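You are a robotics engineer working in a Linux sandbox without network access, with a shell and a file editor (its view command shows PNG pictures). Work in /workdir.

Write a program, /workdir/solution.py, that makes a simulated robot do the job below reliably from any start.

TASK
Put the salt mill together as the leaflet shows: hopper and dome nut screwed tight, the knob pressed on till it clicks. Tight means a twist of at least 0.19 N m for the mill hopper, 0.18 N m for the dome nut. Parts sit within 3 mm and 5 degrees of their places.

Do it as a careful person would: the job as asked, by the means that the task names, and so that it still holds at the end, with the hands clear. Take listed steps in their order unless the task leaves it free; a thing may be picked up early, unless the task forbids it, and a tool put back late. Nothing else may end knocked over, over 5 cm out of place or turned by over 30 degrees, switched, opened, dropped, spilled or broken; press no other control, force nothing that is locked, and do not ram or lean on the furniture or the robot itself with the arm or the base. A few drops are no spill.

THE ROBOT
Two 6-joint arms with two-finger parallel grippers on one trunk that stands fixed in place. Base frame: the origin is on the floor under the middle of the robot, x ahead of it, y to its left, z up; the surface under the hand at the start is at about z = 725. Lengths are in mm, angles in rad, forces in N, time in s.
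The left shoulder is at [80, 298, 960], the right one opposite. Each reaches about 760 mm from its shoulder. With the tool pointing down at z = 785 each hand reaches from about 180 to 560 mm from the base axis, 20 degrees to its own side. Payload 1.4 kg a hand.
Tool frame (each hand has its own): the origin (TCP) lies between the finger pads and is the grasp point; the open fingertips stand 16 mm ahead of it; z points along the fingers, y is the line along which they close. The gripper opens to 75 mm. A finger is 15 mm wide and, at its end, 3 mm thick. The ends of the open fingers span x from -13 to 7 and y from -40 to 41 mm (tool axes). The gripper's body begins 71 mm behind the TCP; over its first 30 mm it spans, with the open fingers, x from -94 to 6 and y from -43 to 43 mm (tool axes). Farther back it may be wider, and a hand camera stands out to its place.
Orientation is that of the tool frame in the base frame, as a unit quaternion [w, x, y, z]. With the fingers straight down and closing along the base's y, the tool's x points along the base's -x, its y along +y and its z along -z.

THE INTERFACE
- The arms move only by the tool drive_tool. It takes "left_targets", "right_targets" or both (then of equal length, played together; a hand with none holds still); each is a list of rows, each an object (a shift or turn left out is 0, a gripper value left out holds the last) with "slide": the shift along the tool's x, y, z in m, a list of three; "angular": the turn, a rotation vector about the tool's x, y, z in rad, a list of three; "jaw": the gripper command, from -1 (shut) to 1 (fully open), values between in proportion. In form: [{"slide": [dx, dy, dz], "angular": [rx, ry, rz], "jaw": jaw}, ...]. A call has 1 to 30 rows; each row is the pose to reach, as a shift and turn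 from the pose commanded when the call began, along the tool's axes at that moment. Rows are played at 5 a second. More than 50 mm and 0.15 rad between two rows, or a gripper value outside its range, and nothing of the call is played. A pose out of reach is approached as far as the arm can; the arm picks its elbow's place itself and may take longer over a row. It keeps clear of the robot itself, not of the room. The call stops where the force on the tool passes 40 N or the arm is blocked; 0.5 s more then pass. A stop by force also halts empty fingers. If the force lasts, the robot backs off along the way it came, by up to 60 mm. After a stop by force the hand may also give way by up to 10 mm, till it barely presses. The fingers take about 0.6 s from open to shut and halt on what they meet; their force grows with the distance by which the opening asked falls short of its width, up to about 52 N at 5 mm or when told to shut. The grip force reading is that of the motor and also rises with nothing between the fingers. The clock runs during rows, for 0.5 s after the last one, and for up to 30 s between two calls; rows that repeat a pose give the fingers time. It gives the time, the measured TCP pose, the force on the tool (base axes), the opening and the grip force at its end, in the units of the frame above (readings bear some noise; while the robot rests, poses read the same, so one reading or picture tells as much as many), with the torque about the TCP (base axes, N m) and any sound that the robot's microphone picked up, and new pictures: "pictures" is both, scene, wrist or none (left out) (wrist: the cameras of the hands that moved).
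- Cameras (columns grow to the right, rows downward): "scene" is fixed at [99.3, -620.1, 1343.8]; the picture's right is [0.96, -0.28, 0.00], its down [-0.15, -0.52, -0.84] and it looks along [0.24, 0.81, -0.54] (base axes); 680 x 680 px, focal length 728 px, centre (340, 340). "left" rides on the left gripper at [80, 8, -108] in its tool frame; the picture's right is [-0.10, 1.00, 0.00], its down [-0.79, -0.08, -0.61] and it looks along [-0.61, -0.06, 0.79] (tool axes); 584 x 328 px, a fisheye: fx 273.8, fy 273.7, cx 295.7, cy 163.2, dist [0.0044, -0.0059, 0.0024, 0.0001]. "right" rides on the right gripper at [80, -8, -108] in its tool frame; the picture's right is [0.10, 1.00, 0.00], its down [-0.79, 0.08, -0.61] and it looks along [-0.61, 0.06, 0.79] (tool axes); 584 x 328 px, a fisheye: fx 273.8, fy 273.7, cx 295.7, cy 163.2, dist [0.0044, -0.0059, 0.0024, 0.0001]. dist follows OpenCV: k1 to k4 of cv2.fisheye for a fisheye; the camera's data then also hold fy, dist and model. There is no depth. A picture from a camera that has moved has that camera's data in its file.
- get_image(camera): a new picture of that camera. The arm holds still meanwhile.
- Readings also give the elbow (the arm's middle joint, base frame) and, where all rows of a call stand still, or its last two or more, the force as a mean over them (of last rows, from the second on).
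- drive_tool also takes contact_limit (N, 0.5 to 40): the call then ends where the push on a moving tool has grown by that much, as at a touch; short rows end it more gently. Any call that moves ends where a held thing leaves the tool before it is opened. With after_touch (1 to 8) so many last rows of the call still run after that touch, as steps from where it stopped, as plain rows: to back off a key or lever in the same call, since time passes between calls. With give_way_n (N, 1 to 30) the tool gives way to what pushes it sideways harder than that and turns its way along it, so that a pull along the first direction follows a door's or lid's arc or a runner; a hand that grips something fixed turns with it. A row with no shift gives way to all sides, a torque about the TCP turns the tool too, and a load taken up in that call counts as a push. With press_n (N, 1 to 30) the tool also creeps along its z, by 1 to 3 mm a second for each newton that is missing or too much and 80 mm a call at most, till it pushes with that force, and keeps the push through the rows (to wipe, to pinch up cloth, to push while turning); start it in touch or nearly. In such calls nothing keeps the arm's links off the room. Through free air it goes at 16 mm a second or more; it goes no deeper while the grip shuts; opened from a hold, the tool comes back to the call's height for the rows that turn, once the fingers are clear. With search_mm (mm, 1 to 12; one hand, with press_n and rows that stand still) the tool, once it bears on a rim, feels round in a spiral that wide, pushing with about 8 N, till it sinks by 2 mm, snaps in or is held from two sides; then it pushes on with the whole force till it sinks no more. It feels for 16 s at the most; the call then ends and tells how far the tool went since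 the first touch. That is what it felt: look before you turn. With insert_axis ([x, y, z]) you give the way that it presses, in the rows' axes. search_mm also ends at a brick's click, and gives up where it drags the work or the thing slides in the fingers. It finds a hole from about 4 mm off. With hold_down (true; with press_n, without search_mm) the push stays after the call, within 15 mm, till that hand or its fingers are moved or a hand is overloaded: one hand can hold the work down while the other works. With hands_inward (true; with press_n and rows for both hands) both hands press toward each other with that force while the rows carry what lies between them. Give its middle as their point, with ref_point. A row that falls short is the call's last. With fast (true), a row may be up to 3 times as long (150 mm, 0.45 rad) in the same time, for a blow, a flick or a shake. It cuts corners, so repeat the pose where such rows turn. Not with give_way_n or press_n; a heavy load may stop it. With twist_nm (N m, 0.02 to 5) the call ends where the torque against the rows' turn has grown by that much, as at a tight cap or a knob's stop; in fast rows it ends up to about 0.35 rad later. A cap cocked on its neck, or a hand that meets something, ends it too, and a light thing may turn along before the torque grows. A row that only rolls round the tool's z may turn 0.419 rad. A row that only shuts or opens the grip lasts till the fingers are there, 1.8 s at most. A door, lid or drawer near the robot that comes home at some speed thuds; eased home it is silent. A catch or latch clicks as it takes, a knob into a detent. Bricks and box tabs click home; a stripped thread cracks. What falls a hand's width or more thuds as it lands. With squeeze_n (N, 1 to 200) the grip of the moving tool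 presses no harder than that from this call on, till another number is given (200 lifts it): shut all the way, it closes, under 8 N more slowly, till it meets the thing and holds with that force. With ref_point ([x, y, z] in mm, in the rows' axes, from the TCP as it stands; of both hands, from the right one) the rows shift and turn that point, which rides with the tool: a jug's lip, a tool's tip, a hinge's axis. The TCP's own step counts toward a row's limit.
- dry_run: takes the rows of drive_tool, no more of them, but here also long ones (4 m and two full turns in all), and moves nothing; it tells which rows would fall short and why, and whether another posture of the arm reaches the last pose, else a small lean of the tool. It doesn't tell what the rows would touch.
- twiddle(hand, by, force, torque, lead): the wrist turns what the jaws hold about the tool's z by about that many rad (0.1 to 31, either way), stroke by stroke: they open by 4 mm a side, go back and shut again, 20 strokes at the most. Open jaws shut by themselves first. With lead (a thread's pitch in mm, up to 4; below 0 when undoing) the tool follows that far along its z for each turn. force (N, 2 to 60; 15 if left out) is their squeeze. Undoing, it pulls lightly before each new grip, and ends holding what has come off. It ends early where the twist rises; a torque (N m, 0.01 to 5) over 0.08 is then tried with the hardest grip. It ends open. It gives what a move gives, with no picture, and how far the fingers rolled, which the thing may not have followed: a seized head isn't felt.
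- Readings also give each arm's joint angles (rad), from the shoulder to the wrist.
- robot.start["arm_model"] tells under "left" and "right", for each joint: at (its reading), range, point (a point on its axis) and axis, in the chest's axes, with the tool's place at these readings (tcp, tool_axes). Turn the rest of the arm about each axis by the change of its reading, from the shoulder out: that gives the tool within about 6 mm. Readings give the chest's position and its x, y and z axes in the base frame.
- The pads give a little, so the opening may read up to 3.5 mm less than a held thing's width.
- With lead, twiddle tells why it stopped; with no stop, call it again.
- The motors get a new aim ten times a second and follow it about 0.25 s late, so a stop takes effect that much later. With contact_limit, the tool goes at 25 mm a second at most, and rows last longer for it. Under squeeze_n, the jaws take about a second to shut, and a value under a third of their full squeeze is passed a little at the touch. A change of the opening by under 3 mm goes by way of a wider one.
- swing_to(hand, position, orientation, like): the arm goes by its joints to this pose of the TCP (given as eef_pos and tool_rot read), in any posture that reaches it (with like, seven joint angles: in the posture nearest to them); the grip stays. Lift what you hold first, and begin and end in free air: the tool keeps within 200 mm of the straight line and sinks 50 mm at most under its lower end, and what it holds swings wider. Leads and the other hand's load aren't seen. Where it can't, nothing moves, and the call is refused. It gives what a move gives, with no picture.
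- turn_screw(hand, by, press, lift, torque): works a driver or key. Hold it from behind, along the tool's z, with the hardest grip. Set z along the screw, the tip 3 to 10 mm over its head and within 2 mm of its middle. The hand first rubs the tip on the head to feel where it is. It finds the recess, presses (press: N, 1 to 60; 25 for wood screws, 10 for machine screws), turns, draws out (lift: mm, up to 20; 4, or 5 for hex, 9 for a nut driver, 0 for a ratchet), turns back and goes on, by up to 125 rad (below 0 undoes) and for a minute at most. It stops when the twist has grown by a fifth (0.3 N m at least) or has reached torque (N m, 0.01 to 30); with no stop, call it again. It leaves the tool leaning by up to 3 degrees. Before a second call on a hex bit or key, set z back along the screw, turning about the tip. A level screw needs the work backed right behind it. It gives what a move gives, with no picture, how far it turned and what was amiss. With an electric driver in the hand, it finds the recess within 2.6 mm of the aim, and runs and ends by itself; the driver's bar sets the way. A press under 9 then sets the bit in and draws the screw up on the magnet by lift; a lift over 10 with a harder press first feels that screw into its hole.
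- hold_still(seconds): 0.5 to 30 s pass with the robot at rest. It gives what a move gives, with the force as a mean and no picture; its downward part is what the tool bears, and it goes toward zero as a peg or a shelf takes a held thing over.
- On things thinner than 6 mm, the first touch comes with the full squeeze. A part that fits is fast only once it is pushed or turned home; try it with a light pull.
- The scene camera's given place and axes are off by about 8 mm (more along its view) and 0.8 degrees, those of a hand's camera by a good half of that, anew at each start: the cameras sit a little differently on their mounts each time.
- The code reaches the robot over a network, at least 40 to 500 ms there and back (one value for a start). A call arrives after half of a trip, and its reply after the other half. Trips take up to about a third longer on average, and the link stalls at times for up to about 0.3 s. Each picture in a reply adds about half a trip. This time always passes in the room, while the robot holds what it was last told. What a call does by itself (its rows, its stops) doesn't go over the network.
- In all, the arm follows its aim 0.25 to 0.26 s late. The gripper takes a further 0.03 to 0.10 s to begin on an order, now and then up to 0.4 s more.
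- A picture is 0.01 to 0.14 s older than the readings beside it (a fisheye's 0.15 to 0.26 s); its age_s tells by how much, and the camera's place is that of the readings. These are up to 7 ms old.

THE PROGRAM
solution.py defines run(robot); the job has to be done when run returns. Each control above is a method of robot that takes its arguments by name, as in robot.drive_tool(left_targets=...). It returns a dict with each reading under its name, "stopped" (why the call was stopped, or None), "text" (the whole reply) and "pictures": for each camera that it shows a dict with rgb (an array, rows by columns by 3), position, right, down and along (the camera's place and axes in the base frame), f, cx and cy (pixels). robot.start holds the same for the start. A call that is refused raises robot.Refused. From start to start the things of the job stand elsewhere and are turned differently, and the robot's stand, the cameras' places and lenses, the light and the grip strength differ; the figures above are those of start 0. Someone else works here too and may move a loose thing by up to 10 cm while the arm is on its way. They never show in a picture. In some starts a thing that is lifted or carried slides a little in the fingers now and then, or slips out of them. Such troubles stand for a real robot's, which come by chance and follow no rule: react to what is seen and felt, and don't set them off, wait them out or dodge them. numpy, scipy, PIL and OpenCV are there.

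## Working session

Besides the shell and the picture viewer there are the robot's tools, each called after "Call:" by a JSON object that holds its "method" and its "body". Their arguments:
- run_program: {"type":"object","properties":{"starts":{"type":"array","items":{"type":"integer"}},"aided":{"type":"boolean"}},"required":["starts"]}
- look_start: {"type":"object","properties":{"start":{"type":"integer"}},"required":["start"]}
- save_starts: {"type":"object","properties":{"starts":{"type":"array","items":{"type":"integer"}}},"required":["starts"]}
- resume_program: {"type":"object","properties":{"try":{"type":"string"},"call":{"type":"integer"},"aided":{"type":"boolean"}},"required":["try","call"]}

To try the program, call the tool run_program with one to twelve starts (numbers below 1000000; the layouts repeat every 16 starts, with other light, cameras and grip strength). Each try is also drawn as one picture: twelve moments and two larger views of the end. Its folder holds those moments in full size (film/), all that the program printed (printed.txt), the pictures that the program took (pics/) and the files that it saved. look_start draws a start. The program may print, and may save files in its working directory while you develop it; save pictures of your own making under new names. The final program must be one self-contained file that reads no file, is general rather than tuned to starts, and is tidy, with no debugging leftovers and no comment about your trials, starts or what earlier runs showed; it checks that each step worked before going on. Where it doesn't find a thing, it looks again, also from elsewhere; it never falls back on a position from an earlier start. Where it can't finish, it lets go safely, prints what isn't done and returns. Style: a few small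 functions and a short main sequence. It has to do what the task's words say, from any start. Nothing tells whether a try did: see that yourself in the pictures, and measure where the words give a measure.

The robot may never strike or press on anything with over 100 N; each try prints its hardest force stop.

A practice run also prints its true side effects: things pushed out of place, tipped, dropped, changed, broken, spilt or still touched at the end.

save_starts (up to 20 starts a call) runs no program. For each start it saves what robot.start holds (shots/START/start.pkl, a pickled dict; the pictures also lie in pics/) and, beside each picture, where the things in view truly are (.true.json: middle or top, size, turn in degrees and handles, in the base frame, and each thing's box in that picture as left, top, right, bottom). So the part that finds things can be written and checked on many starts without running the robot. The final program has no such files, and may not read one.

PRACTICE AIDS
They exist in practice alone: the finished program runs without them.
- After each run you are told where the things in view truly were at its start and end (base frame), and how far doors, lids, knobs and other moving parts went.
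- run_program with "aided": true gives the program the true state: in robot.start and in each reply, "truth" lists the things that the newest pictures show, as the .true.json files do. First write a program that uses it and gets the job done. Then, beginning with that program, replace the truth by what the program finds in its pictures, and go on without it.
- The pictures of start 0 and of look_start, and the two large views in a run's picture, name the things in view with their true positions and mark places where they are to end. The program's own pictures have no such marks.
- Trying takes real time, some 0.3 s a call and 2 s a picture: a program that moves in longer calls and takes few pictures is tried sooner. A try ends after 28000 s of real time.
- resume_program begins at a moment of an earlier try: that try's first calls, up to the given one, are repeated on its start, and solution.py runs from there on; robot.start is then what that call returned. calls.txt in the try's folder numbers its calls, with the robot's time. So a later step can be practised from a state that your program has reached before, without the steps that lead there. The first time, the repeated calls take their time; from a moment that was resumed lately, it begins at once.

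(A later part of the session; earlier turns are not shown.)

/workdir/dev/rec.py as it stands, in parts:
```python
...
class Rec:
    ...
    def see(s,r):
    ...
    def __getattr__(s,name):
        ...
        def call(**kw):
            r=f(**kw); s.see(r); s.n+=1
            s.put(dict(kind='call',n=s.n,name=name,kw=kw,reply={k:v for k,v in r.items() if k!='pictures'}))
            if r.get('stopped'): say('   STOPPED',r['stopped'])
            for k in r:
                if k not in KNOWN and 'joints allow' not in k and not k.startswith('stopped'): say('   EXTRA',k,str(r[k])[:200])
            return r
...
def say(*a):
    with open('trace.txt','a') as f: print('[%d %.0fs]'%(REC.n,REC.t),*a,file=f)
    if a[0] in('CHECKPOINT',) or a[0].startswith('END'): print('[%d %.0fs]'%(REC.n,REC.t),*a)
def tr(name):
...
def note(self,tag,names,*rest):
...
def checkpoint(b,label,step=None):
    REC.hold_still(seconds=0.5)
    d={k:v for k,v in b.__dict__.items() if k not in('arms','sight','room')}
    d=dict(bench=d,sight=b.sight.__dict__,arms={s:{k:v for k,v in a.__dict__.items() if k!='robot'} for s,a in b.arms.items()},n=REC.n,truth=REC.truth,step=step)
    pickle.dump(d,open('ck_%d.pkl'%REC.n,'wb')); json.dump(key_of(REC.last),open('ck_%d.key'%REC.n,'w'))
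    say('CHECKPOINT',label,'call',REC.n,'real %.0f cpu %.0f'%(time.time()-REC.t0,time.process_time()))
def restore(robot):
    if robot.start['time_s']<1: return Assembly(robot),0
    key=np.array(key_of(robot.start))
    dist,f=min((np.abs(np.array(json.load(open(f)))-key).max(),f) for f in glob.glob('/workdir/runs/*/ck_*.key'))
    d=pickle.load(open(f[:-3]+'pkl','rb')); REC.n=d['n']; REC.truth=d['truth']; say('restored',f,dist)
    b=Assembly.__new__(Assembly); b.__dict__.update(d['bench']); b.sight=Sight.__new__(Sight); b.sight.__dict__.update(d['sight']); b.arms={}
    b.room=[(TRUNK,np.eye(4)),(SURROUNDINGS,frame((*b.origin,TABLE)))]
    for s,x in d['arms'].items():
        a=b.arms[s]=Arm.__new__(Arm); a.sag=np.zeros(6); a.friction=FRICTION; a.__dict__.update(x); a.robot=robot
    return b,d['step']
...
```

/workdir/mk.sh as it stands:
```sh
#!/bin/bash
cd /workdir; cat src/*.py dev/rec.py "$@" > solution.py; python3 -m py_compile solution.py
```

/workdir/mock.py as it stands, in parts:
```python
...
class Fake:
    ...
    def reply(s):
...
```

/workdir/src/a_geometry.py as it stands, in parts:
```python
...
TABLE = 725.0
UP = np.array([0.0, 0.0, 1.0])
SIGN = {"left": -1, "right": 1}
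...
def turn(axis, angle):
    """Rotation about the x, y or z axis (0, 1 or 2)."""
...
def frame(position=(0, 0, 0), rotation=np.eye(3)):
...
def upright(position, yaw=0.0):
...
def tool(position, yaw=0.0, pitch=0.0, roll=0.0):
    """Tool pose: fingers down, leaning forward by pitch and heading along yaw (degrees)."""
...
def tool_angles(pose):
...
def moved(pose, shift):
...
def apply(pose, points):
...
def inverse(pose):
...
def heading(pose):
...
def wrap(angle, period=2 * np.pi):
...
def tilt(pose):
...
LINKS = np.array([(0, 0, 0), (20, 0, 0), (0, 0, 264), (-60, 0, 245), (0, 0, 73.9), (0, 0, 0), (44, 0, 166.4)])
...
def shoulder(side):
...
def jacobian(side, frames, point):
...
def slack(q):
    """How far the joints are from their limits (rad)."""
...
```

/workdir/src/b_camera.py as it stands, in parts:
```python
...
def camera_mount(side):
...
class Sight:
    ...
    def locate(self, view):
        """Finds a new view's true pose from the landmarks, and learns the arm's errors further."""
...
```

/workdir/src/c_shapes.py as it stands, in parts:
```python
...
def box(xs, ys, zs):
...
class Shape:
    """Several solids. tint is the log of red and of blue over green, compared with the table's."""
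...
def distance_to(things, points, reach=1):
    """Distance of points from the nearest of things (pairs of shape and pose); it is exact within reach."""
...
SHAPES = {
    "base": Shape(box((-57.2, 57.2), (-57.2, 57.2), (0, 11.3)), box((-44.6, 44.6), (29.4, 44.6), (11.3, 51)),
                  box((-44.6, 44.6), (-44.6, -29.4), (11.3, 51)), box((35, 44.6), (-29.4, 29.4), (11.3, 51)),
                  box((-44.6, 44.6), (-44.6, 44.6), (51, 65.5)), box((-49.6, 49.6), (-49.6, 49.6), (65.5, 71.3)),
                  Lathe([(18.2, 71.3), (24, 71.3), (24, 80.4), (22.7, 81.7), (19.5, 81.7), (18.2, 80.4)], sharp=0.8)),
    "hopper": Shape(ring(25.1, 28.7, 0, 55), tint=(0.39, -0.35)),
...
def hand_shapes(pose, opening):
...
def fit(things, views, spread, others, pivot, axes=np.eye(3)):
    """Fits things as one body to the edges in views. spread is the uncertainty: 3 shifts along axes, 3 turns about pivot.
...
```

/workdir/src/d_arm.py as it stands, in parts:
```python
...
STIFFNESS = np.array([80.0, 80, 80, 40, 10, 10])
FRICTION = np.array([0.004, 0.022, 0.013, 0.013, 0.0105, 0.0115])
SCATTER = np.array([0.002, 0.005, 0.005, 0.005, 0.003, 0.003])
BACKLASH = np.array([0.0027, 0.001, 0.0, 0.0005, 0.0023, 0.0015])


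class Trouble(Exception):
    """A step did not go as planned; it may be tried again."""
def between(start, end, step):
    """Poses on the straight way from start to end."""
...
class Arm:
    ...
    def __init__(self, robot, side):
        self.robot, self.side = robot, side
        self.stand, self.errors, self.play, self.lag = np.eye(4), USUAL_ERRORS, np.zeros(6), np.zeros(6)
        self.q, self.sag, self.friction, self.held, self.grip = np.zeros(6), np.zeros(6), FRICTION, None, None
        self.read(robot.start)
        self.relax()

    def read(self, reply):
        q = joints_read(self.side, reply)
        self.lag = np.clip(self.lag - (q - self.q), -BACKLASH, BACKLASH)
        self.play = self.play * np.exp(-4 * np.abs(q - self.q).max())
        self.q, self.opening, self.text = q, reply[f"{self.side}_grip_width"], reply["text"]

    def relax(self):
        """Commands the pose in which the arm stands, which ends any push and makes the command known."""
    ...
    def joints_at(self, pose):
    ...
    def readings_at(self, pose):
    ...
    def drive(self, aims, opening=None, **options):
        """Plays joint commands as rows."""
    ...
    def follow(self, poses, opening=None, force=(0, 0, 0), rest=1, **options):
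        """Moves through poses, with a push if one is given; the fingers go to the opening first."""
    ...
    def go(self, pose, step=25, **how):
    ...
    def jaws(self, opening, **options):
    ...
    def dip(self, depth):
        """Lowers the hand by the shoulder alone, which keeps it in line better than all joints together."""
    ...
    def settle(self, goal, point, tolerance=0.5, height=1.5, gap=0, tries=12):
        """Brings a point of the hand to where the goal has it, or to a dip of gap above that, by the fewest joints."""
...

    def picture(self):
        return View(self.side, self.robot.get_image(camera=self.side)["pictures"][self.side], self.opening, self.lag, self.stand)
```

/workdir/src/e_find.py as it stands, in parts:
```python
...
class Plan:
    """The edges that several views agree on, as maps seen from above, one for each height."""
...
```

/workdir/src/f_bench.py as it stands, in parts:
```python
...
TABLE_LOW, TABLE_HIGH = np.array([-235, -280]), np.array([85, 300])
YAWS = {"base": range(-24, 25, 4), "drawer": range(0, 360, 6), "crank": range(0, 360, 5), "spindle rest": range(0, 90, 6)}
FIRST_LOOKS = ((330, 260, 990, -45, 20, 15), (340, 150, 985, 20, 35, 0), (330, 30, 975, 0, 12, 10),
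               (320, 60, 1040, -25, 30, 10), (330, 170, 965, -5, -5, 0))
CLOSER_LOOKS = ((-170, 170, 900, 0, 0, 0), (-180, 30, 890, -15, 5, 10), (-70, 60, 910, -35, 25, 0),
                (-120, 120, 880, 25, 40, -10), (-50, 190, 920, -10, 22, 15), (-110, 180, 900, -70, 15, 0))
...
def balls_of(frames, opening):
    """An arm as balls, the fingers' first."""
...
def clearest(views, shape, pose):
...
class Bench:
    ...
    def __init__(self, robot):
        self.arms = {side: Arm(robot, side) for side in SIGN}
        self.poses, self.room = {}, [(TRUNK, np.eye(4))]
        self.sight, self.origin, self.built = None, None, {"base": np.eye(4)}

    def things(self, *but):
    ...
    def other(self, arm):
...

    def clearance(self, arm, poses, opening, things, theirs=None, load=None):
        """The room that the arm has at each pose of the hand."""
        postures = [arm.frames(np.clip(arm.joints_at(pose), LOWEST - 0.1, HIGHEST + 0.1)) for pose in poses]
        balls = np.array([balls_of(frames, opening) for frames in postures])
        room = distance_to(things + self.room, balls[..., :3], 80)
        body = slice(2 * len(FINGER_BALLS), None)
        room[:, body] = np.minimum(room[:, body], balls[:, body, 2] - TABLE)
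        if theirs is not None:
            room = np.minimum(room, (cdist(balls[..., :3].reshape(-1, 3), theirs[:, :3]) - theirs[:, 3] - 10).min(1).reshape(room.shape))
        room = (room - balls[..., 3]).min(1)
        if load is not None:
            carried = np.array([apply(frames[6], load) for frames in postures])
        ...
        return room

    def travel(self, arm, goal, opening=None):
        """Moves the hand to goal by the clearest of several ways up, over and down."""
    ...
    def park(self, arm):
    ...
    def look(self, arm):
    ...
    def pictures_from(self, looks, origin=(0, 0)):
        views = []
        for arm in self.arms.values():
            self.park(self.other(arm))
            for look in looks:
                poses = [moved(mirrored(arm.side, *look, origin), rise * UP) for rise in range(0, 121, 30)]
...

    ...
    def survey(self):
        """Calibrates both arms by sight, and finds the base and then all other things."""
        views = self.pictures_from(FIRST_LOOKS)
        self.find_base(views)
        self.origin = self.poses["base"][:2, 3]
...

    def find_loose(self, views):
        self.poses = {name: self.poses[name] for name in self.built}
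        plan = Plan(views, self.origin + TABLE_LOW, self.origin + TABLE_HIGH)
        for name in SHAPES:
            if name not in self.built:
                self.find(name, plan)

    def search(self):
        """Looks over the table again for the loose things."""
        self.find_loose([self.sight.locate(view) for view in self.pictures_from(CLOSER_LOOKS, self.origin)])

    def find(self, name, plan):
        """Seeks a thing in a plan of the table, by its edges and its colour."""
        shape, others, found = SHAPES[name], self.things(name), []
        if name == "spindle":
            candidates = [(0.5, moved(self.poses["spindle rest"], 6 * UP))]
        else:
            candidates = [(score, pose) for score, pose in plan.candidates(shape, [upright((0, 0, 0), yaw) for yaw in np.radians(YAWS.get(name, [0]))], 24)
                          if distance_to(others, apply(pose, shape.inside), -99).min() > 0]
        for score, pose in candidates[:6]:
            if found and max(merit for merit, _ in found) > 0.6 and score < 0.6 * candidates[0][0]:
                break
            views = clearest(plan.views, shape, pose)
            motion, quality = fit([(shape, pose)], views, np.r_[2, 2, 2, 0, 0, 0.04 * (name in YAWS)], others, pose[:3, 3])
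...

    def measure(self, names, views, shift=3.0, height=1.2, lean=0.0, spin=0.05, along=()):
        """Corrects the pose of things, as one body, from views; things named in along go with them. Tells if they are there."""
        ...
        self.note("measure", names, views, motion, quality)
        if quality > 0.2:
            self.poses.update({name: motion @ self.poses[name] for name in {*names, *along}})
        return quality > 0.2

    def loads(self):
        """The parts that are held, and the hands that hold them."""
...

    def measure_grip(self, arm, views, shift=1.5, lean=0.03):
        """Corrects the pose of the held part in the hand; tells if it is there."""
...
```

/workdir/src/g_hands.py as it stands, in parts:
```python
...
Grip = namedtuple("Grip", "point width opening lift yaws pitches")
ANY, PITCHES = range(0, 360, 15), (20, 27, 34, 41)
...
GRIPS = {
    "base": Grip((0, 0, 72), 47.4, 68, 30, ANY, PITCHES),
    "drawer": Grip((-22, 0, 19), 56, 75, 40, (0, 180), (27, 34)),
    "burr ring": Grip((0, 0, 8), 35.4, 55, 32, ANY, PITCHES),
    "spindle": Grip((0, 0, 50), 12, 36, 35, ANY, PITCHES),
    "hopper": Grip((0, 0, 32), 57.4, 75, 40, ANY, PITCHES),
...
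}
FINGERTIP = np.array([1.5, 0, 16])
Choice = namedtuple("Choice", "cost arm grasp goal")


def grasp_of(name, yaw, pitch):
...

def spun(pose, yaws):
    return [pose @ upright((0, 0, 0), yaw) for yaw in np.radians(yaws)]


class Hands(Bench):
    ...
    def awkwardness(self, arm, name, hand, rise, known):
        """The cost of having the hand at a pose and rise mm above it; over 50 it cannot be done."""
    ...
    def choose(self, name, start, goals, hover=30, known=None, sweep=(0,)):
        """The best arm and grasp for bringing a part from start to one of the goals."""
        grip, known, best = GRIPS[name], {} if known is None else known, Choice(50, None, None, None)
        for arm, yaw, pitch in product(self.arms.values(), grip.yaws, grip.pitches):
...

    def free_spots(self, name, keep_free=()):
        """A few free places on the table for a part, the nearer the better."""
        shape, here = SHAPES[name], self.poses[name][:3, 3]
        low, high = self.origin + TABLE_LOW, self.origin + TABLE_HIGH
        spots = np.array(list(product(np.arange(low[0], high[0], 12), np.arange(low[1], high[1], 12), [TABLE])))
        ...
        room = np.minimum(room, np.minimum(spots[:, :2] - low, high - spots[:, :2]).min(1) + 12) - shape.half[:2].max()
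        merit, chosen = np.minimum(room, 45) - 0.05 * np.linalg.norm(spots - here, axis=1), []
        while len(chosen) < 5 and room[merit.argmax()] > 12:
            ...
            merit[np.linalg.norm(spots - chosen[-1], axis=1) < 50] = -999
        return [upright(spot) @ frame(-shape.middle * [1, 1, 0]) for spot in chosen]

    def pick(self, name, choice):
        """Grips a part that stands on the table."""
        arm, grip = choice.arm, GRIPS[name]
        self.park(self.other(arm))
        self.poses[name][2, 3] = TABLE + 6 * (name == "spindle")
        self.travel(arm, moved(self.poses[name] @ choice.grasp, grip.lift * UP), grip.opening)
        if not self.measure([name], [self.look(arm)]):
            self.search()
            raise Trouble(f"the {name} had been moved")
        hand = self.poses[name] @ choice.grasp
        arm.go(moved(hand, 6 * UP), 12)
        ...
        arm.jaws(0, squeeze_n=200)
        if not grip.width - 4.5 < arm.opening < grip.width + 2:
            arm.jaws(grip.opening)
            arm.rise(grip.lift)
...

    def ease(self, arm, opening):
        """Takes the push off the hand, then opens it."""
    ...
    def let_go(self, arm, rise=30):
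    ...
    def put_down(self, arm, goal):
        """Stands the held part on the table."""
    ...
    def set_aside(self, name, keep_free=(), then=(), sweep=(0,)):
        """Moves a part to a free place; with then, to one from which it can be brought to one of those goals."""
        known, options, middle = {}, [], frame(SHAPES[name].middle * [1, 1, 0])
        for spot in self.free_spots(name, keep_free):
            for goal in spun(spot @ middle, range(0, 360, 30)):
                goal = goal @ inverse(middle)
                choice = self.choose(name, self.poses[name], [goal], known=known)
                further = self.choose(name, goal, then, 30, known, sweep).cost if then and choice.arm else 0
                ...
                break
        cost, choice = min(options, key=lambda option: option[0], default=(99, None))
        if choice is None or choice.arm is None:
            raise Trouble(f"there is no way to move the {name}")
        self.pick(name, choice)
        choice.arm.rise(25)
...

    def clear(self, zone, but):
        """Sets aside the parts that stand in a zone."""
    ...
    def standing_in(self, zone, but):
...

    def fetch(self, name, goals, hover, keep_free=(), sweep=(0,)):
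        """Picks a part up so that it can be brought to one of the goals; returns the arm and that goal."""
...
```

```bash
cd /workdir && cp -r src old/src_020 && python3 - <<'EOF'
p='src/d_arm.py'; s=open(p).read()
s=s.replace('''        self.q, self.sag, self.friction, self.held, self.grip = np.zeros(6), np.zeros(6), FRICTION, None, None
''','''        self.q, self.sag, self.friction = np.zeros(6), np.zeros(6), FRICTION
        self.held, self.grip, self.heard = None, None, ""
''')
s=s.replace('''self.q, self.opening, self.text = q, reply[f"{self.side}_grip_width"], reply["text"]''','''self.q, self.opening, self.reply = q, reply[f"{self.side}_grip_width"], reply
        self.heard += str(reply.get("heard", ""))''')
s=s.replace('''    def picture(self):
''','''    def twist(self):
        """The clockwise torque (N m) that the wrist's springs put on what the fingertips hold."""
        frames = self.frames(self.joints)
        share = np.linalg.solve(jacobian(self.side, frames, apply(frames[6], FINGERTIP)), -np.eye(6)[5])
        return (share * STIFFNESS * (self.aim - self.q - np.sign(share) * FRICTION))[4:].sum()

    def picture(self):
''')
s=s.replace('''BACKLASH = np.array([0.0027, 0.001, 0.0, 0.0005, 0.0023, 0.0015])
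''','''BACKLASH = np.array([0.0027, 0.001, 0.0, 0.0005, 0.0023, 0.0015])
FINGERTIP = np.array([1.5, 0, 16])
''')
open(p,'w').write(s)

p='src/f_bench.py'; s=open(p).read()
s=s.replace('''self.sight, self.origin, self.built = None, None, {"base": np.eye(4)}''','''self.sight, self.origin, self.built, self.searches = None, None, {"base": np.eye(4)}, 0''')
s=s.replace('''        views = []
        for arm in self.arms.values():
            self.park(self.other(arm))
''','''        """Pictures from both hands; with each search their places shift a little."""
        views, origin = [], np.add(origin, 25 * bool(self.searches) * turn(2, 2.4 * self.searches)[:2, 0])
        for arm in [arm for arm in self.arms.values() if not arm.held]:
            self.park(self.other(arm))
''')
s=s.replace('''        views = self.pictures_from(FIRST_LOOKS)
''','''        self.poses, self.room = {}, self.room[:1]
        views = self.pictures_from(FIRST_LOOKS)
''')
a=s.index('    def find_loose('); b=s.index('    def find(self')
s=s[:a]+'''    def find_loose(self, views):
        self.poses = {name: pose for name, pose in self.poses.items() if name in self.built or pose[2, 3] > TABLE + 40}
        plan = Plan(views, self.origin + TABLE_LOW, self.origin + TABLE_HIGH)
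        for name in SHAPES:
            if name not in self.poses and not self.holder(name):
                self.find(name, plan)

    def search(self):
        """Looks over the table again, for the mill and the loose things."""
        self.searches += 1
        views = [self.sight.locate(view) for view in self.pictures_from(CLOSER_LOOKS, self.origin)]
        if not self.measure(["base"], clearest(views, SHAPES["base"], self.poses["base"]), least=0.3):
            self.poses = {"base": self.poses["base"]}
            self.find("base", Plan(views, self.poses["base"][:2, 3] - 130, self.poses["base"][:2, 3] + 130))
        self.set_mill(self.poses["base"])
        self.find_loose(views)

    def set_mill(self, base):
        """Notes that the base, with all that is built on it, stands on the table there."""
        base = upright((*base[:2, 3], TABLE), heading(base))
        self.poses.update({name: base @ pose for name, pose in self.built.items()})

'''+s[b:]
s=s.replace('''            candidates = [(0.5, moved(self.poses["spindle rest"], 6 * UP))]''','''            candidates = [(0.5, moved(pose, 6 * UP)) for other, pose in self.poses.items() if other == "spindle rest"]''')
s=s.replace('''    def clearance(self, arm''','''    def holder(self, name):
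        return next((arm for arm in self.arms.values() if arm.held == name), None)

    def clearance(self, arm''')
s=s.replace('spin=0.05, along=()):','spin=0.05, along=(), least=0.2):')
s=s.replace('''        if quality > 0.2:
            self.poses.update({name: motion @ self.poses[name] for name in {*names, *along}})
        return quality > 0.2''','''        if quality > least:
            self.poses.update({name: motion @ self.poses[name] for name in {*names, *along}})
        return quality > least''')
a=s.index('    def measure_grip(')
s=s[:a]+'''    def measure_grip(self, arm, views, lean=0.03):
        """Corrects the pose of the held part in the hand, allowing for a slip if it fits badly; tells if it is there."""
        hand, fits = views[0].hand, []
        for shift, lean in ((1.5, lean), (4, 0.12)):
            spread = np.r_[shift, 0.8, shift, 0.008, lean, 0.06 * (arm.held in YAWS)]
            motion, quality = fit([(SHAPES[arm.held], hand @ arm.grip)], views, spread, self.things() + self.loads()[1:],
                                  apply(hand, (0, 0, 10)), turn(2, np.radians(tool_angles(hand)[0])))
            self.note("grip", [arm.held], views, motion, quality)
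            fits.append((quality - 0.08 * len(fits), motion))
            if quality > 0.45:
                break
        quality, motion = max(fits, key=lambda pair: pair[0])
        if quality > 0.15:
            arm.grip = inverse(hand) @ motion @ hand @ arm.grip
        return quality > 0.15
'''
open(p,'w').write(s)

p='src/g_hands.py'; s=open(p).read()
s=s.replace('FINGERTIP = np.array([1.5, 0, 16])\n','')
s=s.replace('"burr ring": Grip((0, 0, 8)','"burr ring": Grip((0, 0, 10.5)')
s=s.replace('''        """Grips a part that stands on the table."""
        arm, grip = choice.arm, GRIPS[name]
        self.park(self.other(arm))
        self.poses[name][2, 3] = TABLE + 6 * (name == "spindle")
        self.travel(arm, moved(self.poses[name] @ choice.grasp, grip.lift * UP), grip.opening)
        if not self.measure([name], [self.look(arm)]):
            self.search()
            raise Trouble(f"the {name} had been moved")
''','''        """Looks at a part from above and grips it."""
        arm, grip = choice.arm, GRIPS[name]
        if arm is None:
            raise Trouble(f"the {name} is out of reach")
        self.park(self.other(arm))
        if self.poses[name][2, 3] < TABLE + 12:
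            self.poses[name][2, 3] = TABLE + 6 * (name == "spindle")
        self.travel(arm, moved(self.poses[name] @ choice.grasp, grip.lift * UP), grip.opening)
        if not self.measure([name], [self.look(arm)], least=0.28):
            if name not in self.built:
                del self.poses[name]
            raise Trouble(f"the {name} is not where it was seen")
''')
s=s.replace('''        if not grip.width - 4.5 < arm.opening < grip.width + 2:
''','''        if not grips(arm, name):
''')
s=s.replace('''def spun(''','''def grips(arm, name):
    return -4.5 < arm.opening - GRIPS[name].width < 2


def spun(''')
s=s.replace('''    def free_spots(self, name, keep_free=()):
        """A few free places on the table for a part, the nearer the better."""
        shape, here = SHAPES[name], self.poses[name][:3, 3]
''','''    def free_spots(self, name, here, keep_free):
        """A few free places on the table for a part, the nearer to here the better, each at several headings."""
        shape = SHAPES[name]
''')
s=s.replace("np.linalg.norm(spots - here, axis=1), []","np.linalg.norm(spots - here[:3, 3], axis=1), []")
s=s.replace('''        return [upright(spot) @ frame(-shape.middle * [1, 1, 0]) for spot in chosen]''','''        return [[pose @ frame(-shape.middle * [1, 1, 0]) for pose in spun(frame(spot), range(0, 360, 30))] for spot in chosen]''')
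s=s.replace('''        known, options, middle = {}, [], frame(SHAPES[name].middle * [1, 1, 0])
        for spot in self.free_spots(name, keep_free):
            for goal in spun(spot @ middle, range(0, 360, 30)):
                goal = goal @ inverse(middle)
''','''        known, options = {}, [(99, NO_CHOICE)]
        for goals in self.free_spots(name, self.poses[name], keep_free):
            for goal in goals:
''')
s=s.replace('''        cost, choice = min(options, key=lambda option: option[0], default=(99, None))
        if choice is None or choice.arm is None:
            raise Trouble(f"there is no way to move the {name}")
''','''        choice = min(options, key=lambda option: option[0] + 99 * (option[1].arm is None))[1]
''')
s=s.replace('''Choice = namedtuple("Choice", "cost arm grasp goal")
''','''Choice = namedtuple("Choice", "cost arm grasp goal")
NO_CHOICE = Choice(50, None, None, None)
''').replace('else known, Choice(50, None, None, None)','else known, NO_CHOICE')
a=s.index('    def fetch(')
s=s[:a]+'''    def handiest(self, arm, goals, hover=30):
        """The goal that the held part can best be brought to."""
        return min(goals, key=lambda goal: self.awkwardness(arm, arm.held, moved(goal, 14 * UP) @ inverse(arm.grip), hover - 14, {}))

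    def fetch(self, name, goals, hover, keep_free=(), sweep=(0,)):
        """Picks a part up so that it can be brought to one of the goals; returns the arm and that goal."""
        if self.holder(name):
            return self.holder(name), self.handiest(self.holder(name), goals, hover)
        if name not in self.poses:
            raise Trouble(f"the {name} was not found")
        choice = self.choose(name, self.poses[name], goals, hover, sweep=sweep)
        for bearable in (20, 30, 49):
            if choice.cost > bearable and name != "spindle":
                self.set_aside(name, keep_free, [moved(goal, (hover - 30) * UP) for goal in goals], sweep)
                choice = self.choose(name, self.poses[name], goals, hover, sweep=sweep)
        self.pick(name, choice)
        choice.arm.rise(25, 6)
        return choice.arm, choice.goal
'''
open(p,'w').write(s)
EOF
cat > src/h_steps.py <<'EOF'


# ---------------------------------------------------------------- putting the mill together

# For each stacked part, heights of its foot over the base's: where it can catch on the way down, and where it sits.
Fit = namedtuple("Fit", "ledges seat")
FITS = {
    "burr ring": Fit((82,), 72),
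    "spindle": Fit((82, 72), 62),
    "hopper": Fit((82.5,), 78),
    "lid": Fit((183, 171, 150, 127), 121),
    "collar": Fit((183, 171), 150),
    "crank": Fit((183, 171), 159),
    "dome nut": Fit((182.7,), 177),
    "knob": Fit((177,), 164),
}
SEARCH = [np.zeros(3)] * 3 + [radius * turn(2, radius + np.radians(angle))[0]
                              for radius in (0.7, 1.5, 1.0, 2.2) for angle in (0, 180, 60, 240, 120, 300)]

# For each screwed part: the height at which the fingers turn it and their squeeze, the degrees of a row when it runs free and
# of a step when it is tightened, its turns and its final seat.
Thread = namedtuple("Thread", "height squeeze row step turns seat")
THREADS = {"hopper": Thread(114, 8, 6, 2, 2.3, 72), "dome nut": Thread(177, 13, 7.5, 4, 6.7, 171)}
TIGHT_AT_WRIST, TIGHT_AT_CRANK = 0.38, 0.25

DRAWER_HOME = frame((-5.6, 0, 11.5))
CORRIDOR = Shape(box((-175, -58), (-52, 52), (0, 100)))
ELBOW_ROOM = Shape(box((-95, 80), (-85, 85), (0, 100)))
MILL_WEIGHT, CRANK_LENGTH, CRANK_HEADING = 11.0, 70, -np.pi / 2


class Assembly(Hands):
    """The steps of the leaflet."""

    def on_base(self, pose):
        return inverse(self.poses["base"]) @ pose

    def height_of(self, pose):
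        return pose[2, 3] - self.poses["base"][2, 3]

    def swung(self, pose, angle):
        """A pose turned about the mill's axis."""
        return self.poses["base"] @ upright((0, 0, 0), angle) @ self.on_base(pose)

    def watch(self, arm, hands, point):
        """Puts the other camera where it sees a point from the side, clear of arm with its hand at any of hands."""
        watcher, options = self.other(arm), []
        busy = np.vstack([balls_of(arm.frames(arm.joints_at(hand)), arm.opening + 16) for hand in hands])
        for away, bearing, rise, aside, pitch in product((185, 215, 250, 290), range(-110, 111, 15), (0.2, 0.45), (-42, -28, 28, 42), (15, 32, 50)):
            pose = tool((0, 0, 0), bearing + aside, pitch)
            eye = point + turn(2, np.radians(bearing)) @ [-away, 0, away * rise]
            pose[:3, 3] = eye - apply(pose, camera_mount(watcher.side)[:3, 3])
            sight = (point - eye) @ (pose @ camera_mount(watcher.side))[:3, :3]
            across = abs(np.sin(np.radians(bearing - tool_angles(hands[0])[0])))
            if -0.45 < sight[1] / sight[2] < (0.25 if abs(aside) > 30 else 0.0):
                options.append((np.hypot(1, rise) * away / (across + 0.05), eye, pose))
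        for _, eye, pose in sorted(options, key=lambda option: option[0]):
            if (slack(watcher.joints_at(pose)) > 0.12 and self.clearance(watcher, [pose], 0, self.things(), busy)[0] > 15
                    and distance_to(hand_shapes(hands[0], arm.opening), np.linspace(eye, point, 20)[:-5]).min() > 0):
                self.travel(watcher, pose, 0)
                return [watcher]
        return []

    def locate_mill(self, views):
        """Measures the mill in the first view, and brings the other views into line with that."""
        self.set_mill(self.poses["base"])
        steady = [name for name in self.built if name not in ("crank", "knob")]
        if not any(self.measure(steady, views[:1], shift, 0.7, spin=spin, along=self.built, least=least)
                   for shift, spin, least in ((2, 0.015, 0.33), (5, 0.06, 0.22))):
            raise Trouble("the mill is not where it stood")
        mill = [(SHAPES[name], self.poses[name]) for name in steady]
        for view in views[1:]:
            motion, quality = fit(mill, [view], np.r_[2, 2, 2, 0, 0, 0], self.loads(), self.poses["base"][:3, 3])
            self.note("watcher", [], motion[:3, 3], quality, view.support)
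            if quality > 0.2:
                view.pose = inverse(motion) @ view.pose

    def set_crank(self, yaw):
        self.built["crank"] = upright(FITS["crank"].seat * UP, yaw)
        if "knob" in self.built:
            self.built["knob"] = self.built["crank"] @ frame((CRANK_LENGTH, 0, FITS["knob"].seat - FITS["crank"].seat))
        self.poses.update({name: self.poses["base"] @ self.built[name] for name in ("crank", "knob") if name in self.built})

    def locate_crank(self, views):
        """Finds the crank on the mill, beginning at the heading that it had; returns its heading from the base's."""
        names, before = [name for name in ("crank", "knob") if name in self.built], heading(self.built["crank"])
        for offset in sorted(np.radians(np.arange(-180, 180, 7.5)), key=abs):
            self.set_crank(before + offset)
            if self.measure(names, views, 0.7, 0.7, 0.012, 0.06, least=0.42 if offset else 0.35):
                self.built.update({name: self.on_base(self.poses[name]) for name in names})
                return heading(self.built["crank"])
        self.set_crank(before)
        raise Trouble("the crank is not seen on the mill")

    # The drawer and the base

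    def insert_drawer(self):
        """Slides the drawer half-way in; held askew, it enters with one corner and is then guided by that side."""
        corridor = [(CORRIDOR, self.poses["base"])]
        self.clear(corridor, ("base", "drawer"))
        arm, _ = self.fetch("drawer", [self.poses["base"] @ frame((-100, 0, 10))], 45, corridor)
        rear = lambda x, y, z, yaw: self.poses["base"] @ upright((x, y, z), yaw) @ frame((-39, 0, 0)) @ inverse(arm.grip)
        reached = lambda: apply(self.on_base(arm.pose @ arm.grip), (39, 0, 0))
        for side in (1, -1, 1, -1):
            self.travel(arm, rear(-75, 0, 55, 0))
            self.sight_in(arm, [arm])
            arm.go(rear(-55, -4 * side, 20, -0.14 * side), 8)
            arm.settle(rear(-54, -4 * side, 11.3, -0.14 * side), apply(arm.grip, (39, 0, 0)), 1.5, 3, 6, 6)
            arm.dip(reached()[2] - 9)
            self.note("rear", ["drawer"], reached())
            way = [arm.pose] + [rear(x, y * side, 10, yaw * side) for x, y, yaw in
                                ((-43, -4, -0.14), (-42, 4, -0.14), (-34, 3, -0.07), (-25, 0, 0))]
            arm.follow([pose for a, b in zip(way, way[1:]) for pose in between(a, b, 2.5)], force=-UP)
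            self.note("rear", ["drawer"], reached())
            if reached()[0] > -37:
                arm.go(rear(-2, 0, 10.5, 0), 4)
                self.note("rear", ["drawer"], reached())
            if reached()[0] > -18:
                self.let_go(arm, 45)
                self.built["drawer"] = frame((self.on_base(self.poses["drawer"])[0, 3], 0, DRAWER_HOME[2, 3]))
                return
            arm.go(rear(-70, 0, 13, 0), 5)
        raise Trouble("the drawer does not enter its bay")

    def drawer_gap(self, arm):
        """How far the drawer stands out, by sight."""
        views = [self.look(arm)]
        self.set_mill(self.poses["base"])
        if not self.measure(["base"], views, 2, 0.5, spin=0.02, along=self.built):
            raise Trouble("the mill is not where it stood")
        fits = [fit([(SHAPES["drawer"], self.poses["drawer"] @ frame((shift, 0, 0)))], views, np.r_[4, 0.3, 0.6, 0, 0.02, 0.003],
                    self.things("drawer"), self.poses["drawer"][:3, 3], self.poses["base"][:3, :3]) + (shift,) for shift in (0, -10, -20)]
        motion, quality, shift = max(fits, key=lambda found: found[1])
        self.poses["drawer"] = motion @ self.poses["drawer"] @ frame((shift, 0, 0))
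        self.note("drawer", ["drawer"], views, motion, quality)
        gap = max(0, DRAWER_HOME[0, 3] - self.on_base(self.poses["drawer"])[0, 3])
        self.built["drawer"] = DRAWER_HOME @ frame((-gap * (gap > 1.2), 0, 0))
        return gap

    def shut_drawer(self):
        """Pushes the drawer home by its knob."""
        behind = lambda gap, up=0: self.poses["base"] @ DRAWER_HOME @ tool((-67 - gap, 0, 19 + up), 0, 32) @ frame(-FINGERTIP)
        gap = DRAWER_HOME[0, 3] - self.built["drawer"][0, 3]
        arm = max(self.arms.values(), key=lambda arm: slack(arm.joints_at(behind(gap + 14))))
        self.park(self.other(arm))
        for _ in range(3):
            self.travel(arm, behind(gap + 14, 40), 60)
            gap = self.drawer_gap(arm)
            if gap < 1.2:
                return
            arm.jaws(0)
            arm.go(behind(gap + 12), 10)
            arm.go(behind(6), 5)
            arm.go(behind(-2), 2, force=self.poses["base"][:3, 0] * 1.5)
            self.note("pushed", ["drawer"], (inverse(behind(0)) @ arm.pose)[:3, 3])
            self.built["drawer"], gap = DRAWER_HOME, 0
            self.set_mill(self.poses["base"])
            arm.go(behind(14), 6)
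        raise Trouble("the drawer does not go home")

    def draw_near(self):
        """Slides the base, with most of its weight on the hand, to where both arms can work above it."""
        start, options = self.poses["base"], []
        for x, y in product(min(self.origin[0] - 40, 455) - np.array([0, 15]), range(-30, 46, 15)):
            way = [upright(spot) for spot in np.linspace(start[:3, 3], (x, y, TABLE), 6)]
            zone = [(ELBOW_ROOM, pose) for pose in way[1:]]
            names = self.standing_in(zone, self.built)
            options.append((len(names) + 50 * ("spindle rest" in names) + abs(y - 15) / 30 + np.linalg.norm(way[-1] - start) / 100, zone))
        zone = min(options, key=lambda option: option[0])[1]
        self.clear(zone, [*self.built, "spindle rest", "spindle"])
        goal = zone[-1][1]
        choice = self.choose("base", self.poses["base"], [goal])
        self.pick("base", choice)
        arm, hand, lead = choice.arm, choice.arm.pose, np.zeros(3)
        for share in (0.25, 0.5, 0.75, 1):
            arm.drive([arm.readings_at(hand) + arm.lead(arm.q, share * MILL_WEIGHT * UP)] * 2)
        for _ in range(3):
            arm.go(moved(goal, lead) @ inverse(arm.grip), 6, force=MILL_WEIGHT * UP)
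            miss = (goal - arm.pose @ arm.grip)[:3, 3] * [1, 1, 0]
            self.note("slid", ["base"], miss, tilt(arm.pose @ arm.grip), (arm.pose @ arm.grip)[2, 3])
            lead = np.clip(lead + miss, -30, 30)
            if np.linalg.norm(miss) < 8:
                break
        rest = arm.readings_at(upright((*(arm.pose @ arm.grip)[:2, 3], TABLE), heading(arm.pose @ arm.grip)) @ inverse(arm.grip))
        arm.drive(list(np.linspace(arm.aim, rest, 9)[1:]) + [rest])
        self.let_go(arm, 45)
        self.locate_mill([self.look(arm)])
        if np.linalg.norm((self.poses["base"] - goal)[:3, 3]) > 25:
            raise Trouble("the base does not slide")

    # Stacking parts on the axis

    def place(self, name, height):
        """Where a part's foot is in line with its place, at a height over the base's foot."""
        anchor = self.poses["base"] if "spindle" not in self.built or name == "hopper" else self.poses["spindle"]
        start = apply(self.poses["crank"], (CRANK_LENGTH, 0, 15)) if name == "knob" else anchor[:3, 3]
        return start + anchor[:3, 2] * (self.poses["base"][2, 3] + height - start[2])

    def sight_in(self, arm, eyes):
        """Measures the mill, its spindle and the held part in new pictures."""
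        views = [self.look(eye) for eye in eyes]
        self.locate_mill(views)
        if arm.held == "knob":
            self.locate_crank(views)
        elif "hopper" in self.built:
            self.measure(["spindle"], views, 0.4, 0.3, 0.012 if "lid" in self.built else 0.004, along=list(self.built)[6:])
        if not grips(arm, arm.held) or not self.measure_grip(arm, views):
            raise Trouble(f"the {arm.held} is not seen in the hand")

    def offer(self, name, yaws=ANY, sweep=(0,)):
        """Fetches a part and holds it over its place; returns the arm, the hand's pose by height, and the arms that look on."""
        ledges, seat = FITS[name]
        over = 20 + max(self.height_of(self.poses[part]) + SHAPES[part].high[2] for part in self.built)
        arm, goal = self.fetch(name, spun(upright(self.place(name, seat), heading(self.poses["base"])), yaws), over - seat,
                               [(ELBOW_ROOM, self.poses["base"])], sweep)
        hand = lambda height, yaw=sweep[0]: upright(self.place(name, height), heading(goal) + np.radians(yaw)) @ inverse(arm.grip)
        self.travel(arm, hand(over))
        hands = [hand(height, yaw) for height in (over, ledges[0], seat) for yaw in sweep]
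        eyes = [arm] + self.watch(arm, hands, self.place(name, ledges[0] - 10))
        self.note("offer", [name], [tool_angles(eye.pose) for eye in eyes], SIGN[arm.side])
        self.sight_in(arm, eyes)
        return arm, hand, eyes

    def pass_ledge(self, arm, hand, ledge, eyes, sweep=(0,)):
        """Lines the held part up over a ledge and dips it past; where it catches, it tries again a little aside or turned."""
        height = lambda: self.height_of(arm.pose @ arm.grip)
        if height() < ledge - 4:
            return
        if height() > ledge + 9:
            arm.go(hand(ledge + 7), 6)
        for count, offset in enumerate(SEARCH):
            yaw, further = sweep[count % len(sweep)], sweep[(count + 1) % len(sweep)]
            arm.settle(moved(hand(ledge, yaw), offset), arm.grip[:3, 3], gap=3, tries=8)
            if count % 3 == 0:
                self.sight_in(arm, eyes)
                arm.settle(moved(hand(ledge, yaw), offset), arm.grip[:3, 3], gap=3)
            self.note("over", [arm.held], ledge, offset, ((arm.pose - hand(ledge)) @ arm.grip)[:3, 3])
            arm.dip(9)
            self.note("dipped", [arm.held, "spindle"], ((arm.pose - hand(ledge)) @ arm.grip)[:3, 3])
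            if height() > ledge - 2.5:
                if further == yaw:
                    arm.dip(7)
                else:
                    arm.follow([hand(ledge - 3 - 3 * share, yaw + share * (further - yaw)) for share in np.linspace(0, 1, 13)[1:]])
                self.note("again", [arm.held, "spindle"], ((arm.pose - hand(ledge)) @ arm.grip)[:3, 3])
            if height() < ledge - 2.5:
                return
            arm.dip(-3)
        raise Trouble(f"the {arm.held} catches on its way down")

    def lower(self, arm, seat):
        """Lowers the held part straight down to its seat."""
        hand, short = arm.pose, lambda: self.height_of(arm.pose @ arm.grip) - seat
        depth = short()
        for _ in range(4):
            before = short()
            arm.go(moved(hand, (max(before - 14, -3) - depth) * UP), 3)
            self.note("lowered", [arm.held], short(), (arm.pose - hand)[:2, 3])
            if short() < 1 or short() > before - 1:
                break

    def leave(self, arm, eyes):
        """Lets go of a part on the mill and makes sure that it sits there."""
        name = self.let_go(arm, 25)
        self.poses[name] = upright(self.place(name, FITS[name].seat), heading(self.poses[name]))
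        views = [self.look(eye) for eye in eyes]
        self.locate_mill(views)
        seen = self.measure([name], views, 1, 3, 0.05)
        self.note("height", [name], self.height_of(self.poses[name]))
        if seen and self.height_of(self.poses[name]) > FITS[name].seat + 3.5:
            raise Trouble(f"the {name} does not sit")
        self.built[name] = upright(FITS[name].seat * UP, heading(self.on_base(self.poses[name])))

    def stack(self, name, yaws=ANY, sweep=(0,)):
        """Puts a part on the mill's axis."""
        ledges, seat = FITS[name]
        arm, hand, eyes = self.offer(name, yaws, sweep)
        for ledge in ledges + ledges[-1:]:
            self.pass_ledge(arm, hand, ledge, eyes, sweep)
            if ledge == ledges[-1]:
                self.lower(arm, seat)
                self.sight_in(arm, eyes)
                if self.height_of(arm.pose @ arm.grip) < min(seat + 6, (seat + ledge) / 2):
                    return self.leave(arm, eyes)
        raise Trouble(f"the {name} does not go down")

    # Screwing

    def strokes(self, name, helper):
        """An arm, its poses round a part on the mill's axis by heading, and the first and last heading of a stroke."""
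        options, offsets = [], np.arange(-70, 71, 5)
        theirs = helper and balls_of(helper.frames(helper.joints), 0)
        for arm, pitch in product([arm for arm in self.arms.values() if arm is not helper], (15, 20, 25, 30)):
            hand = lambda yaw, rise=0, pitch=pitch: (tool(apply(self.poses["base"], (THREADS[name].height + rise) * UP), yaw, pitch)
                                                     @ frame(-FINGERTIP))
            ahead = np.degrees(np.arctan2(*(self.poses["base"][:3, 3] - shoulder(arm.side))[1::-1]))
            poses = [hand(ahead + offset) for offset in offsets]
            free = self.clearance(arm, poses, GRIPS[name].width + 16, self.things(name, "crank", "spindle"), theirs) > 0
            free &= [slack(arm.joints_at(pose)) > 0.05 for pose in poses]
            span = [np.abs(offsets)[~free & (sign * offsets >= 0)].min(initial=75) - 5 for sign in (-1, 1)]
            options.append((sum(span) - 2 * pitch - 99 * (min(span) < 10), arm, hand, ahead + span[1], ahead - span[0]))
        _, arm, hand, first, last = max(options, key=lambda option: option[0])
        if first - last < 30:
            raise Trouble(f"there is no room to turn the {name}")
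        return arm, hand, first, last

    def tighten(self, name, arm, start, span, tightness):
        """Turns a part on in small steps with the hardest grip; tells if it has got tight."""
        arm.settle(start, FINGERTIP, 1.2, 2, tries=6)
        arm.jaws(0, squeeze_n=200)
        hand, step = arm.pose, THREADS[name].step
        if not grips(arm, name) or (hand - start)[2, 3] < -4:
            return False
        for angle in np.arange(step, span, step):
            arm.follow([self.swung(hand, np.radians(part - angle)) for part in (step / 2, 0)], rest=0)
            self.note("torque", [name, "spindle", "base"], tightness(arm), arm.twist(), (arm.aim - arm.q) * 1000)
            if tightness(arm) > 1:
                return True
            if angle > 6 * step and tightness(arm) < 0.3:
                break
        return False

    def screw(self, name, tightness, helper=None):
        """Runs a part down its thread with light strokes, then tightens it. tightness gives the share of the torque wanted."""
        thread, opening = THREADS[name], GRIPS[name].width + 16
        arm, hand, first, last = self.strokes(name, helper)
        self.note("strokes", [name], first, last, tool_angles(hand(0)), SIGN[arm.side])
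        if not helper:
            self.park(self.other(arm))
        self.travel(arm, hand(first, 38), opening)
        self.locate_mill([self.look(arm)])
        arm.go(hand(first), 6)
        sweep, turns, firm = np.linspace(first, last, int((first - last) / thread.row) + 2), 0, False
        span = min(first - last, 25 * thread.step)
        while turns < thread.turns + 2.5:
            turns += (first - last) / 360
            if firm:
                tight = self.tighten(name, arm, hand((first + last + span) / 2), span, tightness)
                firm = tightness(arm) > 0.4 or turns > thread.turns + 1
                self.ease(arm, opening)
                if tight:
                    return self.leave_screwed(name, arm)
            else:
                arm.settle(hand(first), FINGERTIP, 2.5, 3, tries=2)
                try:
                    arm.follow([hand(yaw) for yaw in sweep[1:]], 0, -UP, 0, squeeze_n=thread.squeeze, twist_nm=0.2)
                    firm = turns > thread.turns or (helper and tightness(arm) > 0.45)
                except Trouble:
                    firm = True
                self.note("stroke", [name, "spindle", "crank"], turns, arm.opening, tightness(arm), (arm.pose - hand(last))[:3, 3])
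            start, now = (first + last + span) / 2 if firm else first, tool_angles(arm.pose)[0]
            arm.follow([hand(yaw, 1) for yaw in np.linspace(now, start, int(abs(start - now) / 7.5) + 2)[1:]], opening, rest=0)
        raise Trouble(f"the {name} does not get tight")

    def leave_screwed(self, name, arm):
        """Takes the hand off a tight part and makes sure that it has gone all the way down."""
        arm.rise(38)
        self.built[name] = frame(THREADS[name].seat * UP)
        views = [self.look(arm)]
        self.locate_mill(views)
        if self.measure([name], views, 0.6, 2, 0.01) and self.height_of(self.poses[name]) > THREADS[name].seat + 4:
            raise Trouble(f"the {name} is stuck above its seat")

    def screw_hopper(self):
        self.screw("hopper", lambda arm: arm.twist() / TIGHT_AT_WRIST)

    def screw_nut(self):
        """The spindle would turn with the nut, so the right hand's shut fingers stand in the crank's way and feel the torque."""
        helper = self.arms["right"]
        stop = lambda back, up=0: self.poses["base"] @ tool((8, -55, 161 + up), 74, 79) @ frame(-FINGERTIP - (0, 0, back))
        self.park(self.other(helper))
        self.travel(helper, stop(36, 15), 0)
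        self.locate_mill([self.look(helper)])
        helper.go(stop(36), 8)
        helper.go(stop(0), 5)
        helper.settle(stop(0), FINGERTIP, 1.5, 2, tries=4)
        helper.drive([helper.q] * 2)

        def tightness(arm):
            helper.read(arm.reply)
            force = STIFFNESS[4] * (helper.aim - helper.q + FRICTION)[4] / (LINKS[6] + FINGERTIP)[2]
            self.note("stop", [], self.height_of(helper.pose @ frame(FINGERTIP)))
            return max(force * (CRANK_LENGTH - 8) / TIGHT_AT_CRANK, arm.twist() / (1.5 * TIGHT_AT_WRIST))

        self.screw("dome nut", tightness, helper)
        helper.go(stop(40) @ frame((0, 12, 0)), 6)
        self.set_crank(np.radians(-85))
        views = [self.look(self.other(helper))]
        self.locate_mill(views)
        self.locate_crank(views)

    # The knob

    def press_knob(self):
        """Sets the knob on the crank's pin and presses no harder than it needs to click."""
        arm, hand, eyes = self.offer("knob")
        arm.heard = ""
        self.pass_ledge(arm, hand, FITS["knob"].ledges[0], eyes)
        self.lower(arm, FITS["knob"].seat)
        rest = arm.readings_at(arm.pose)
        for force in range(4, 29, 3):
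            self.note("press", ["knob", "crank", "lid"], force, self.height_of(arm.pose @ arm.grip))
            if "snap" in arm.heard or "click" in arm.heard:
                self.built["knob"] = self.on_base(arm.pose @ arm.grip)
                return self.swing_crank(arm)
            if self.height_of(arm.pose @ arm.grip) < FITS["knob"].seat - 14:
                break
            lead = arm.lead(rest, -force * UP)
            arm.drive([rest + lead + np.clip(lead, -FRICTION, FRICTION)] * 2)
        raise Trouble("the knob does not click")

    def swing_crank(self, arm):
        """With the knob in the hand, brings the crank level and toward the heading that the leaflet shows; then lets go."""
        knob = self.on_base(arm.pose @ arm.grip)
        yaw = np.arctan2(knob[1, 3], knob[0, 3])
        angle = np.clip(wrap(CRANK_HEADING - yaw), -0.5, 0.5)
        self.set_crank(yaw)
        level = moved(arm.pose, (self.poses["knob"] - arm.pose @ arm.grip)[:3, 3])
        arm.follow([self.swung(level, part) for part in np.linspace(0, angle, int(abs(angle) / 0.04) + 2)])
        arm.settle(self.swung(level, angle), arm.grip[:3, 3], 1.5, 2.5, tries=3)
        self.note("swung", ["knob", "crank", "spindle", "lid"], angle)
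        self.let_go(arm, 40)
        self.set_crank(yaw + angle)

    def aim_crank(self):
        """Makes sure that the knob is on and that the crank points as in the leaflet."""
        for _ in range(9):
            miss = wrap(CRANK_HEADING - heading(self.built["crank"]))
            choice = self.choose("knob", self.poses["knob"], [self.swung(self.poses["knob"], np.clip(miss, -0.5, 0.5))])
            arm = min(self.arms.values(), key=lambda arm: np.linalg.norm((arm.pose - self.poses["knob"])[:3, 3]))
            if np.linalg.norm((arm.pose - self.poses["knob"])[:3, 3]) > 90 and choice.arm:
                arm = choice.arm
                self.park(self.other(arm))
                self.travel(arm, moved(self.poses["knob"] @ choice.grasp, 40 * UP), 50)
            views = [self.look(arm)]
            self.locate_mill(views)
            if abs(wrap(CRANK_HEADING - self.locate_crank(views))) < 0.055:
                return
            self.pick("knob", choice)
            self.swing_crank(choice.arm)
        raise Trouble("the crank does not point the right way")

    # Trouble

    def free_hands(self):
        """Lets go of the mill, and stands a part that is still held on the table; the spindle, which cannot stand, is kept."""
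        for arm in self.arms.values():
            arm.relax()
            if arm.held:
                arm.jaws(0)
                arm.held = arm.held if arm.opening > GRIPS[arm.held].width / 2 else None
            if arm.held in self.built:
                self.let_go(arm, 40)
                self.set_mill(self.poses["base"])
            elif not arm.held and 5 < arm.opening < 70:
                self.ease(arm, arm.opening + 12)
                arm.rise(35)
        for arm in self.arms.values():
            part = arm.held and arm.pose @ arm.grip
            if arm.held and np.linalg.norm((part - self.poses["base"])[:2, 3]) < 20:
                arm.rise(max(0, 25 + 175 * ("spindle" in self.built) - self.height_of(part)), 3)
            if arm.held not in (None, "spindle"):
                self.park(self.other(arm))
                spots = self.free_spots(arm.held, part, [(ELBOW_ROOM, self.poses["base"]), (CORRIDOR, self.poses["base"])])
                self.put_down(arm, self.handiest(arm, sum(spots, [])))
EOF
cat > src/i_main.py <<'EOF'


# ---------------------------------------------------------------- the job

TRIES = 4
STEPS = (
    ("find the parts", Assembly.survey),
    ("put the drawer in", Assembly.insert_drawer),
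    ("push the drawer home", Assembly.shut_drawer),
    ("draw the base within reach", Assembly.draw_near),
    ("put the burr ring in", lambda job: job.stack("burr ring")),
    ("put the spindle in", lambda job: job.stack("spindle")),
    ("put the hopper on", lambda job: job.stack("hopper")),
    ("screw the hopper tight", Assembly.screw_hopper),
    ("put the lid on", lambda job: job.stack("lid")),
    ("put the collar on", lambda job: job.stack("collar")),
    ("put the crank on", lambda job: job.stack("crank", range(-30, 121, 15), (24, -24))),
    ("put the dome nut on", lambda job: job.stack("dome nut")),
    ("screw the dome nut tight", Assembly.screw_nut),
    ("press the knob on", Assembly.press_knob),
    ("point the crank as the leaflet shows", Assembly.aim_crank),
    ("see that the drawer has stayed home", Assembly.shut_drawer),
)


def attempt(robot, job, label, step):
    """Tries a step; after trouble it frees the hands, looks the table over and tries again. Tells if it was done."""
    for count in range(TRIES):
        try:
            if count and step is Assembly.survey:
                job.searches += 1
            elif count:
                job.free_hands()
                job.search()
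            step(job)
            return True
        except (Trouble, robot.Refused) as trouble:
            print(f"Trying to {label}: {trouble}")
    return False


def withdraw(robot, job):
    """Puts down what is held and takes both hands away from the work."""
    try:
        if any(arm.held for arm in job.arms.values()):
            job.free_hands()
        for arm in job.arms.values():
            job.park(arm)
    except (Trouble, robot.Refused) as trouble:
        print(f"Taking the hands away: {trouble}")


def run(robot):
    job, to_do = Assembly(robot), list(STEPS)
    while to_do and attempt(robot, job, *to_do[0]):
        to_do.pop(0)
    withdraw(robot, job)
    print("Not done: " + "; ".join(label for label, _ in to_do) if to_do else "The mill is put together.")
EOF
cat > dev/full.py <<'EOF'
_print=print
def print(*a,**k):
    if 'file' not in k and str(a[0]).startswith(('Trying','Taking','Not done')): say('TROUBLE',*a)
    _print(*a,**k)
LIMIT=6600
def main(robot):
    b,k=restore(robot)
    for i in range(k,len(STEPS)):
        ok=attempt(robot,b,*STEPS[i])
        if i==0:
            for n,p in b.poses.items(): say(n,p[:3,3],'%.0f'%np.degrees(heading(p)),tr(n))
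        if not ok: print('Not done: '+STEPS[i][0]); break
        checkpoint(b,STEPS[i][0],i+1)
    else: print('ALL DONE')
    withdraw(robot,b)
EOF
python3 - <<'EOF'
p='/workdir/dev/rec.py'; s=open(p).read()
s=s.replace("            r=f(**kw); s.see(r)","            if time.time()-s.t0>LIMIT: raise SystemError('out of practice time')\n            r=f(**kw); s.see(r)")
s=s.replace("if a[0] in('CHECKPOINT',) or a[0].startswith('END')","if a[0].startswith('END')")
s=s.replace("and not k.startswith('stopped')","and not k.startswith('stop')")
s=s.replace("if k!='robot'} for s,a","if k not in('robot','reply')} for s,a")
s=s.replace("a.sag=np.zeros(6); a.friction=FRICTION;","a.sag=np.zeros(6); a.friction=FRICTION; a.heard='';").replace("b.arms={}\n","b.arms={}; b.searches=d['bench'].get('searches',0)\n")
open(p,'w').write(s)
EOF
./mk.sh dev/full.py
```

```text
(no output)
```

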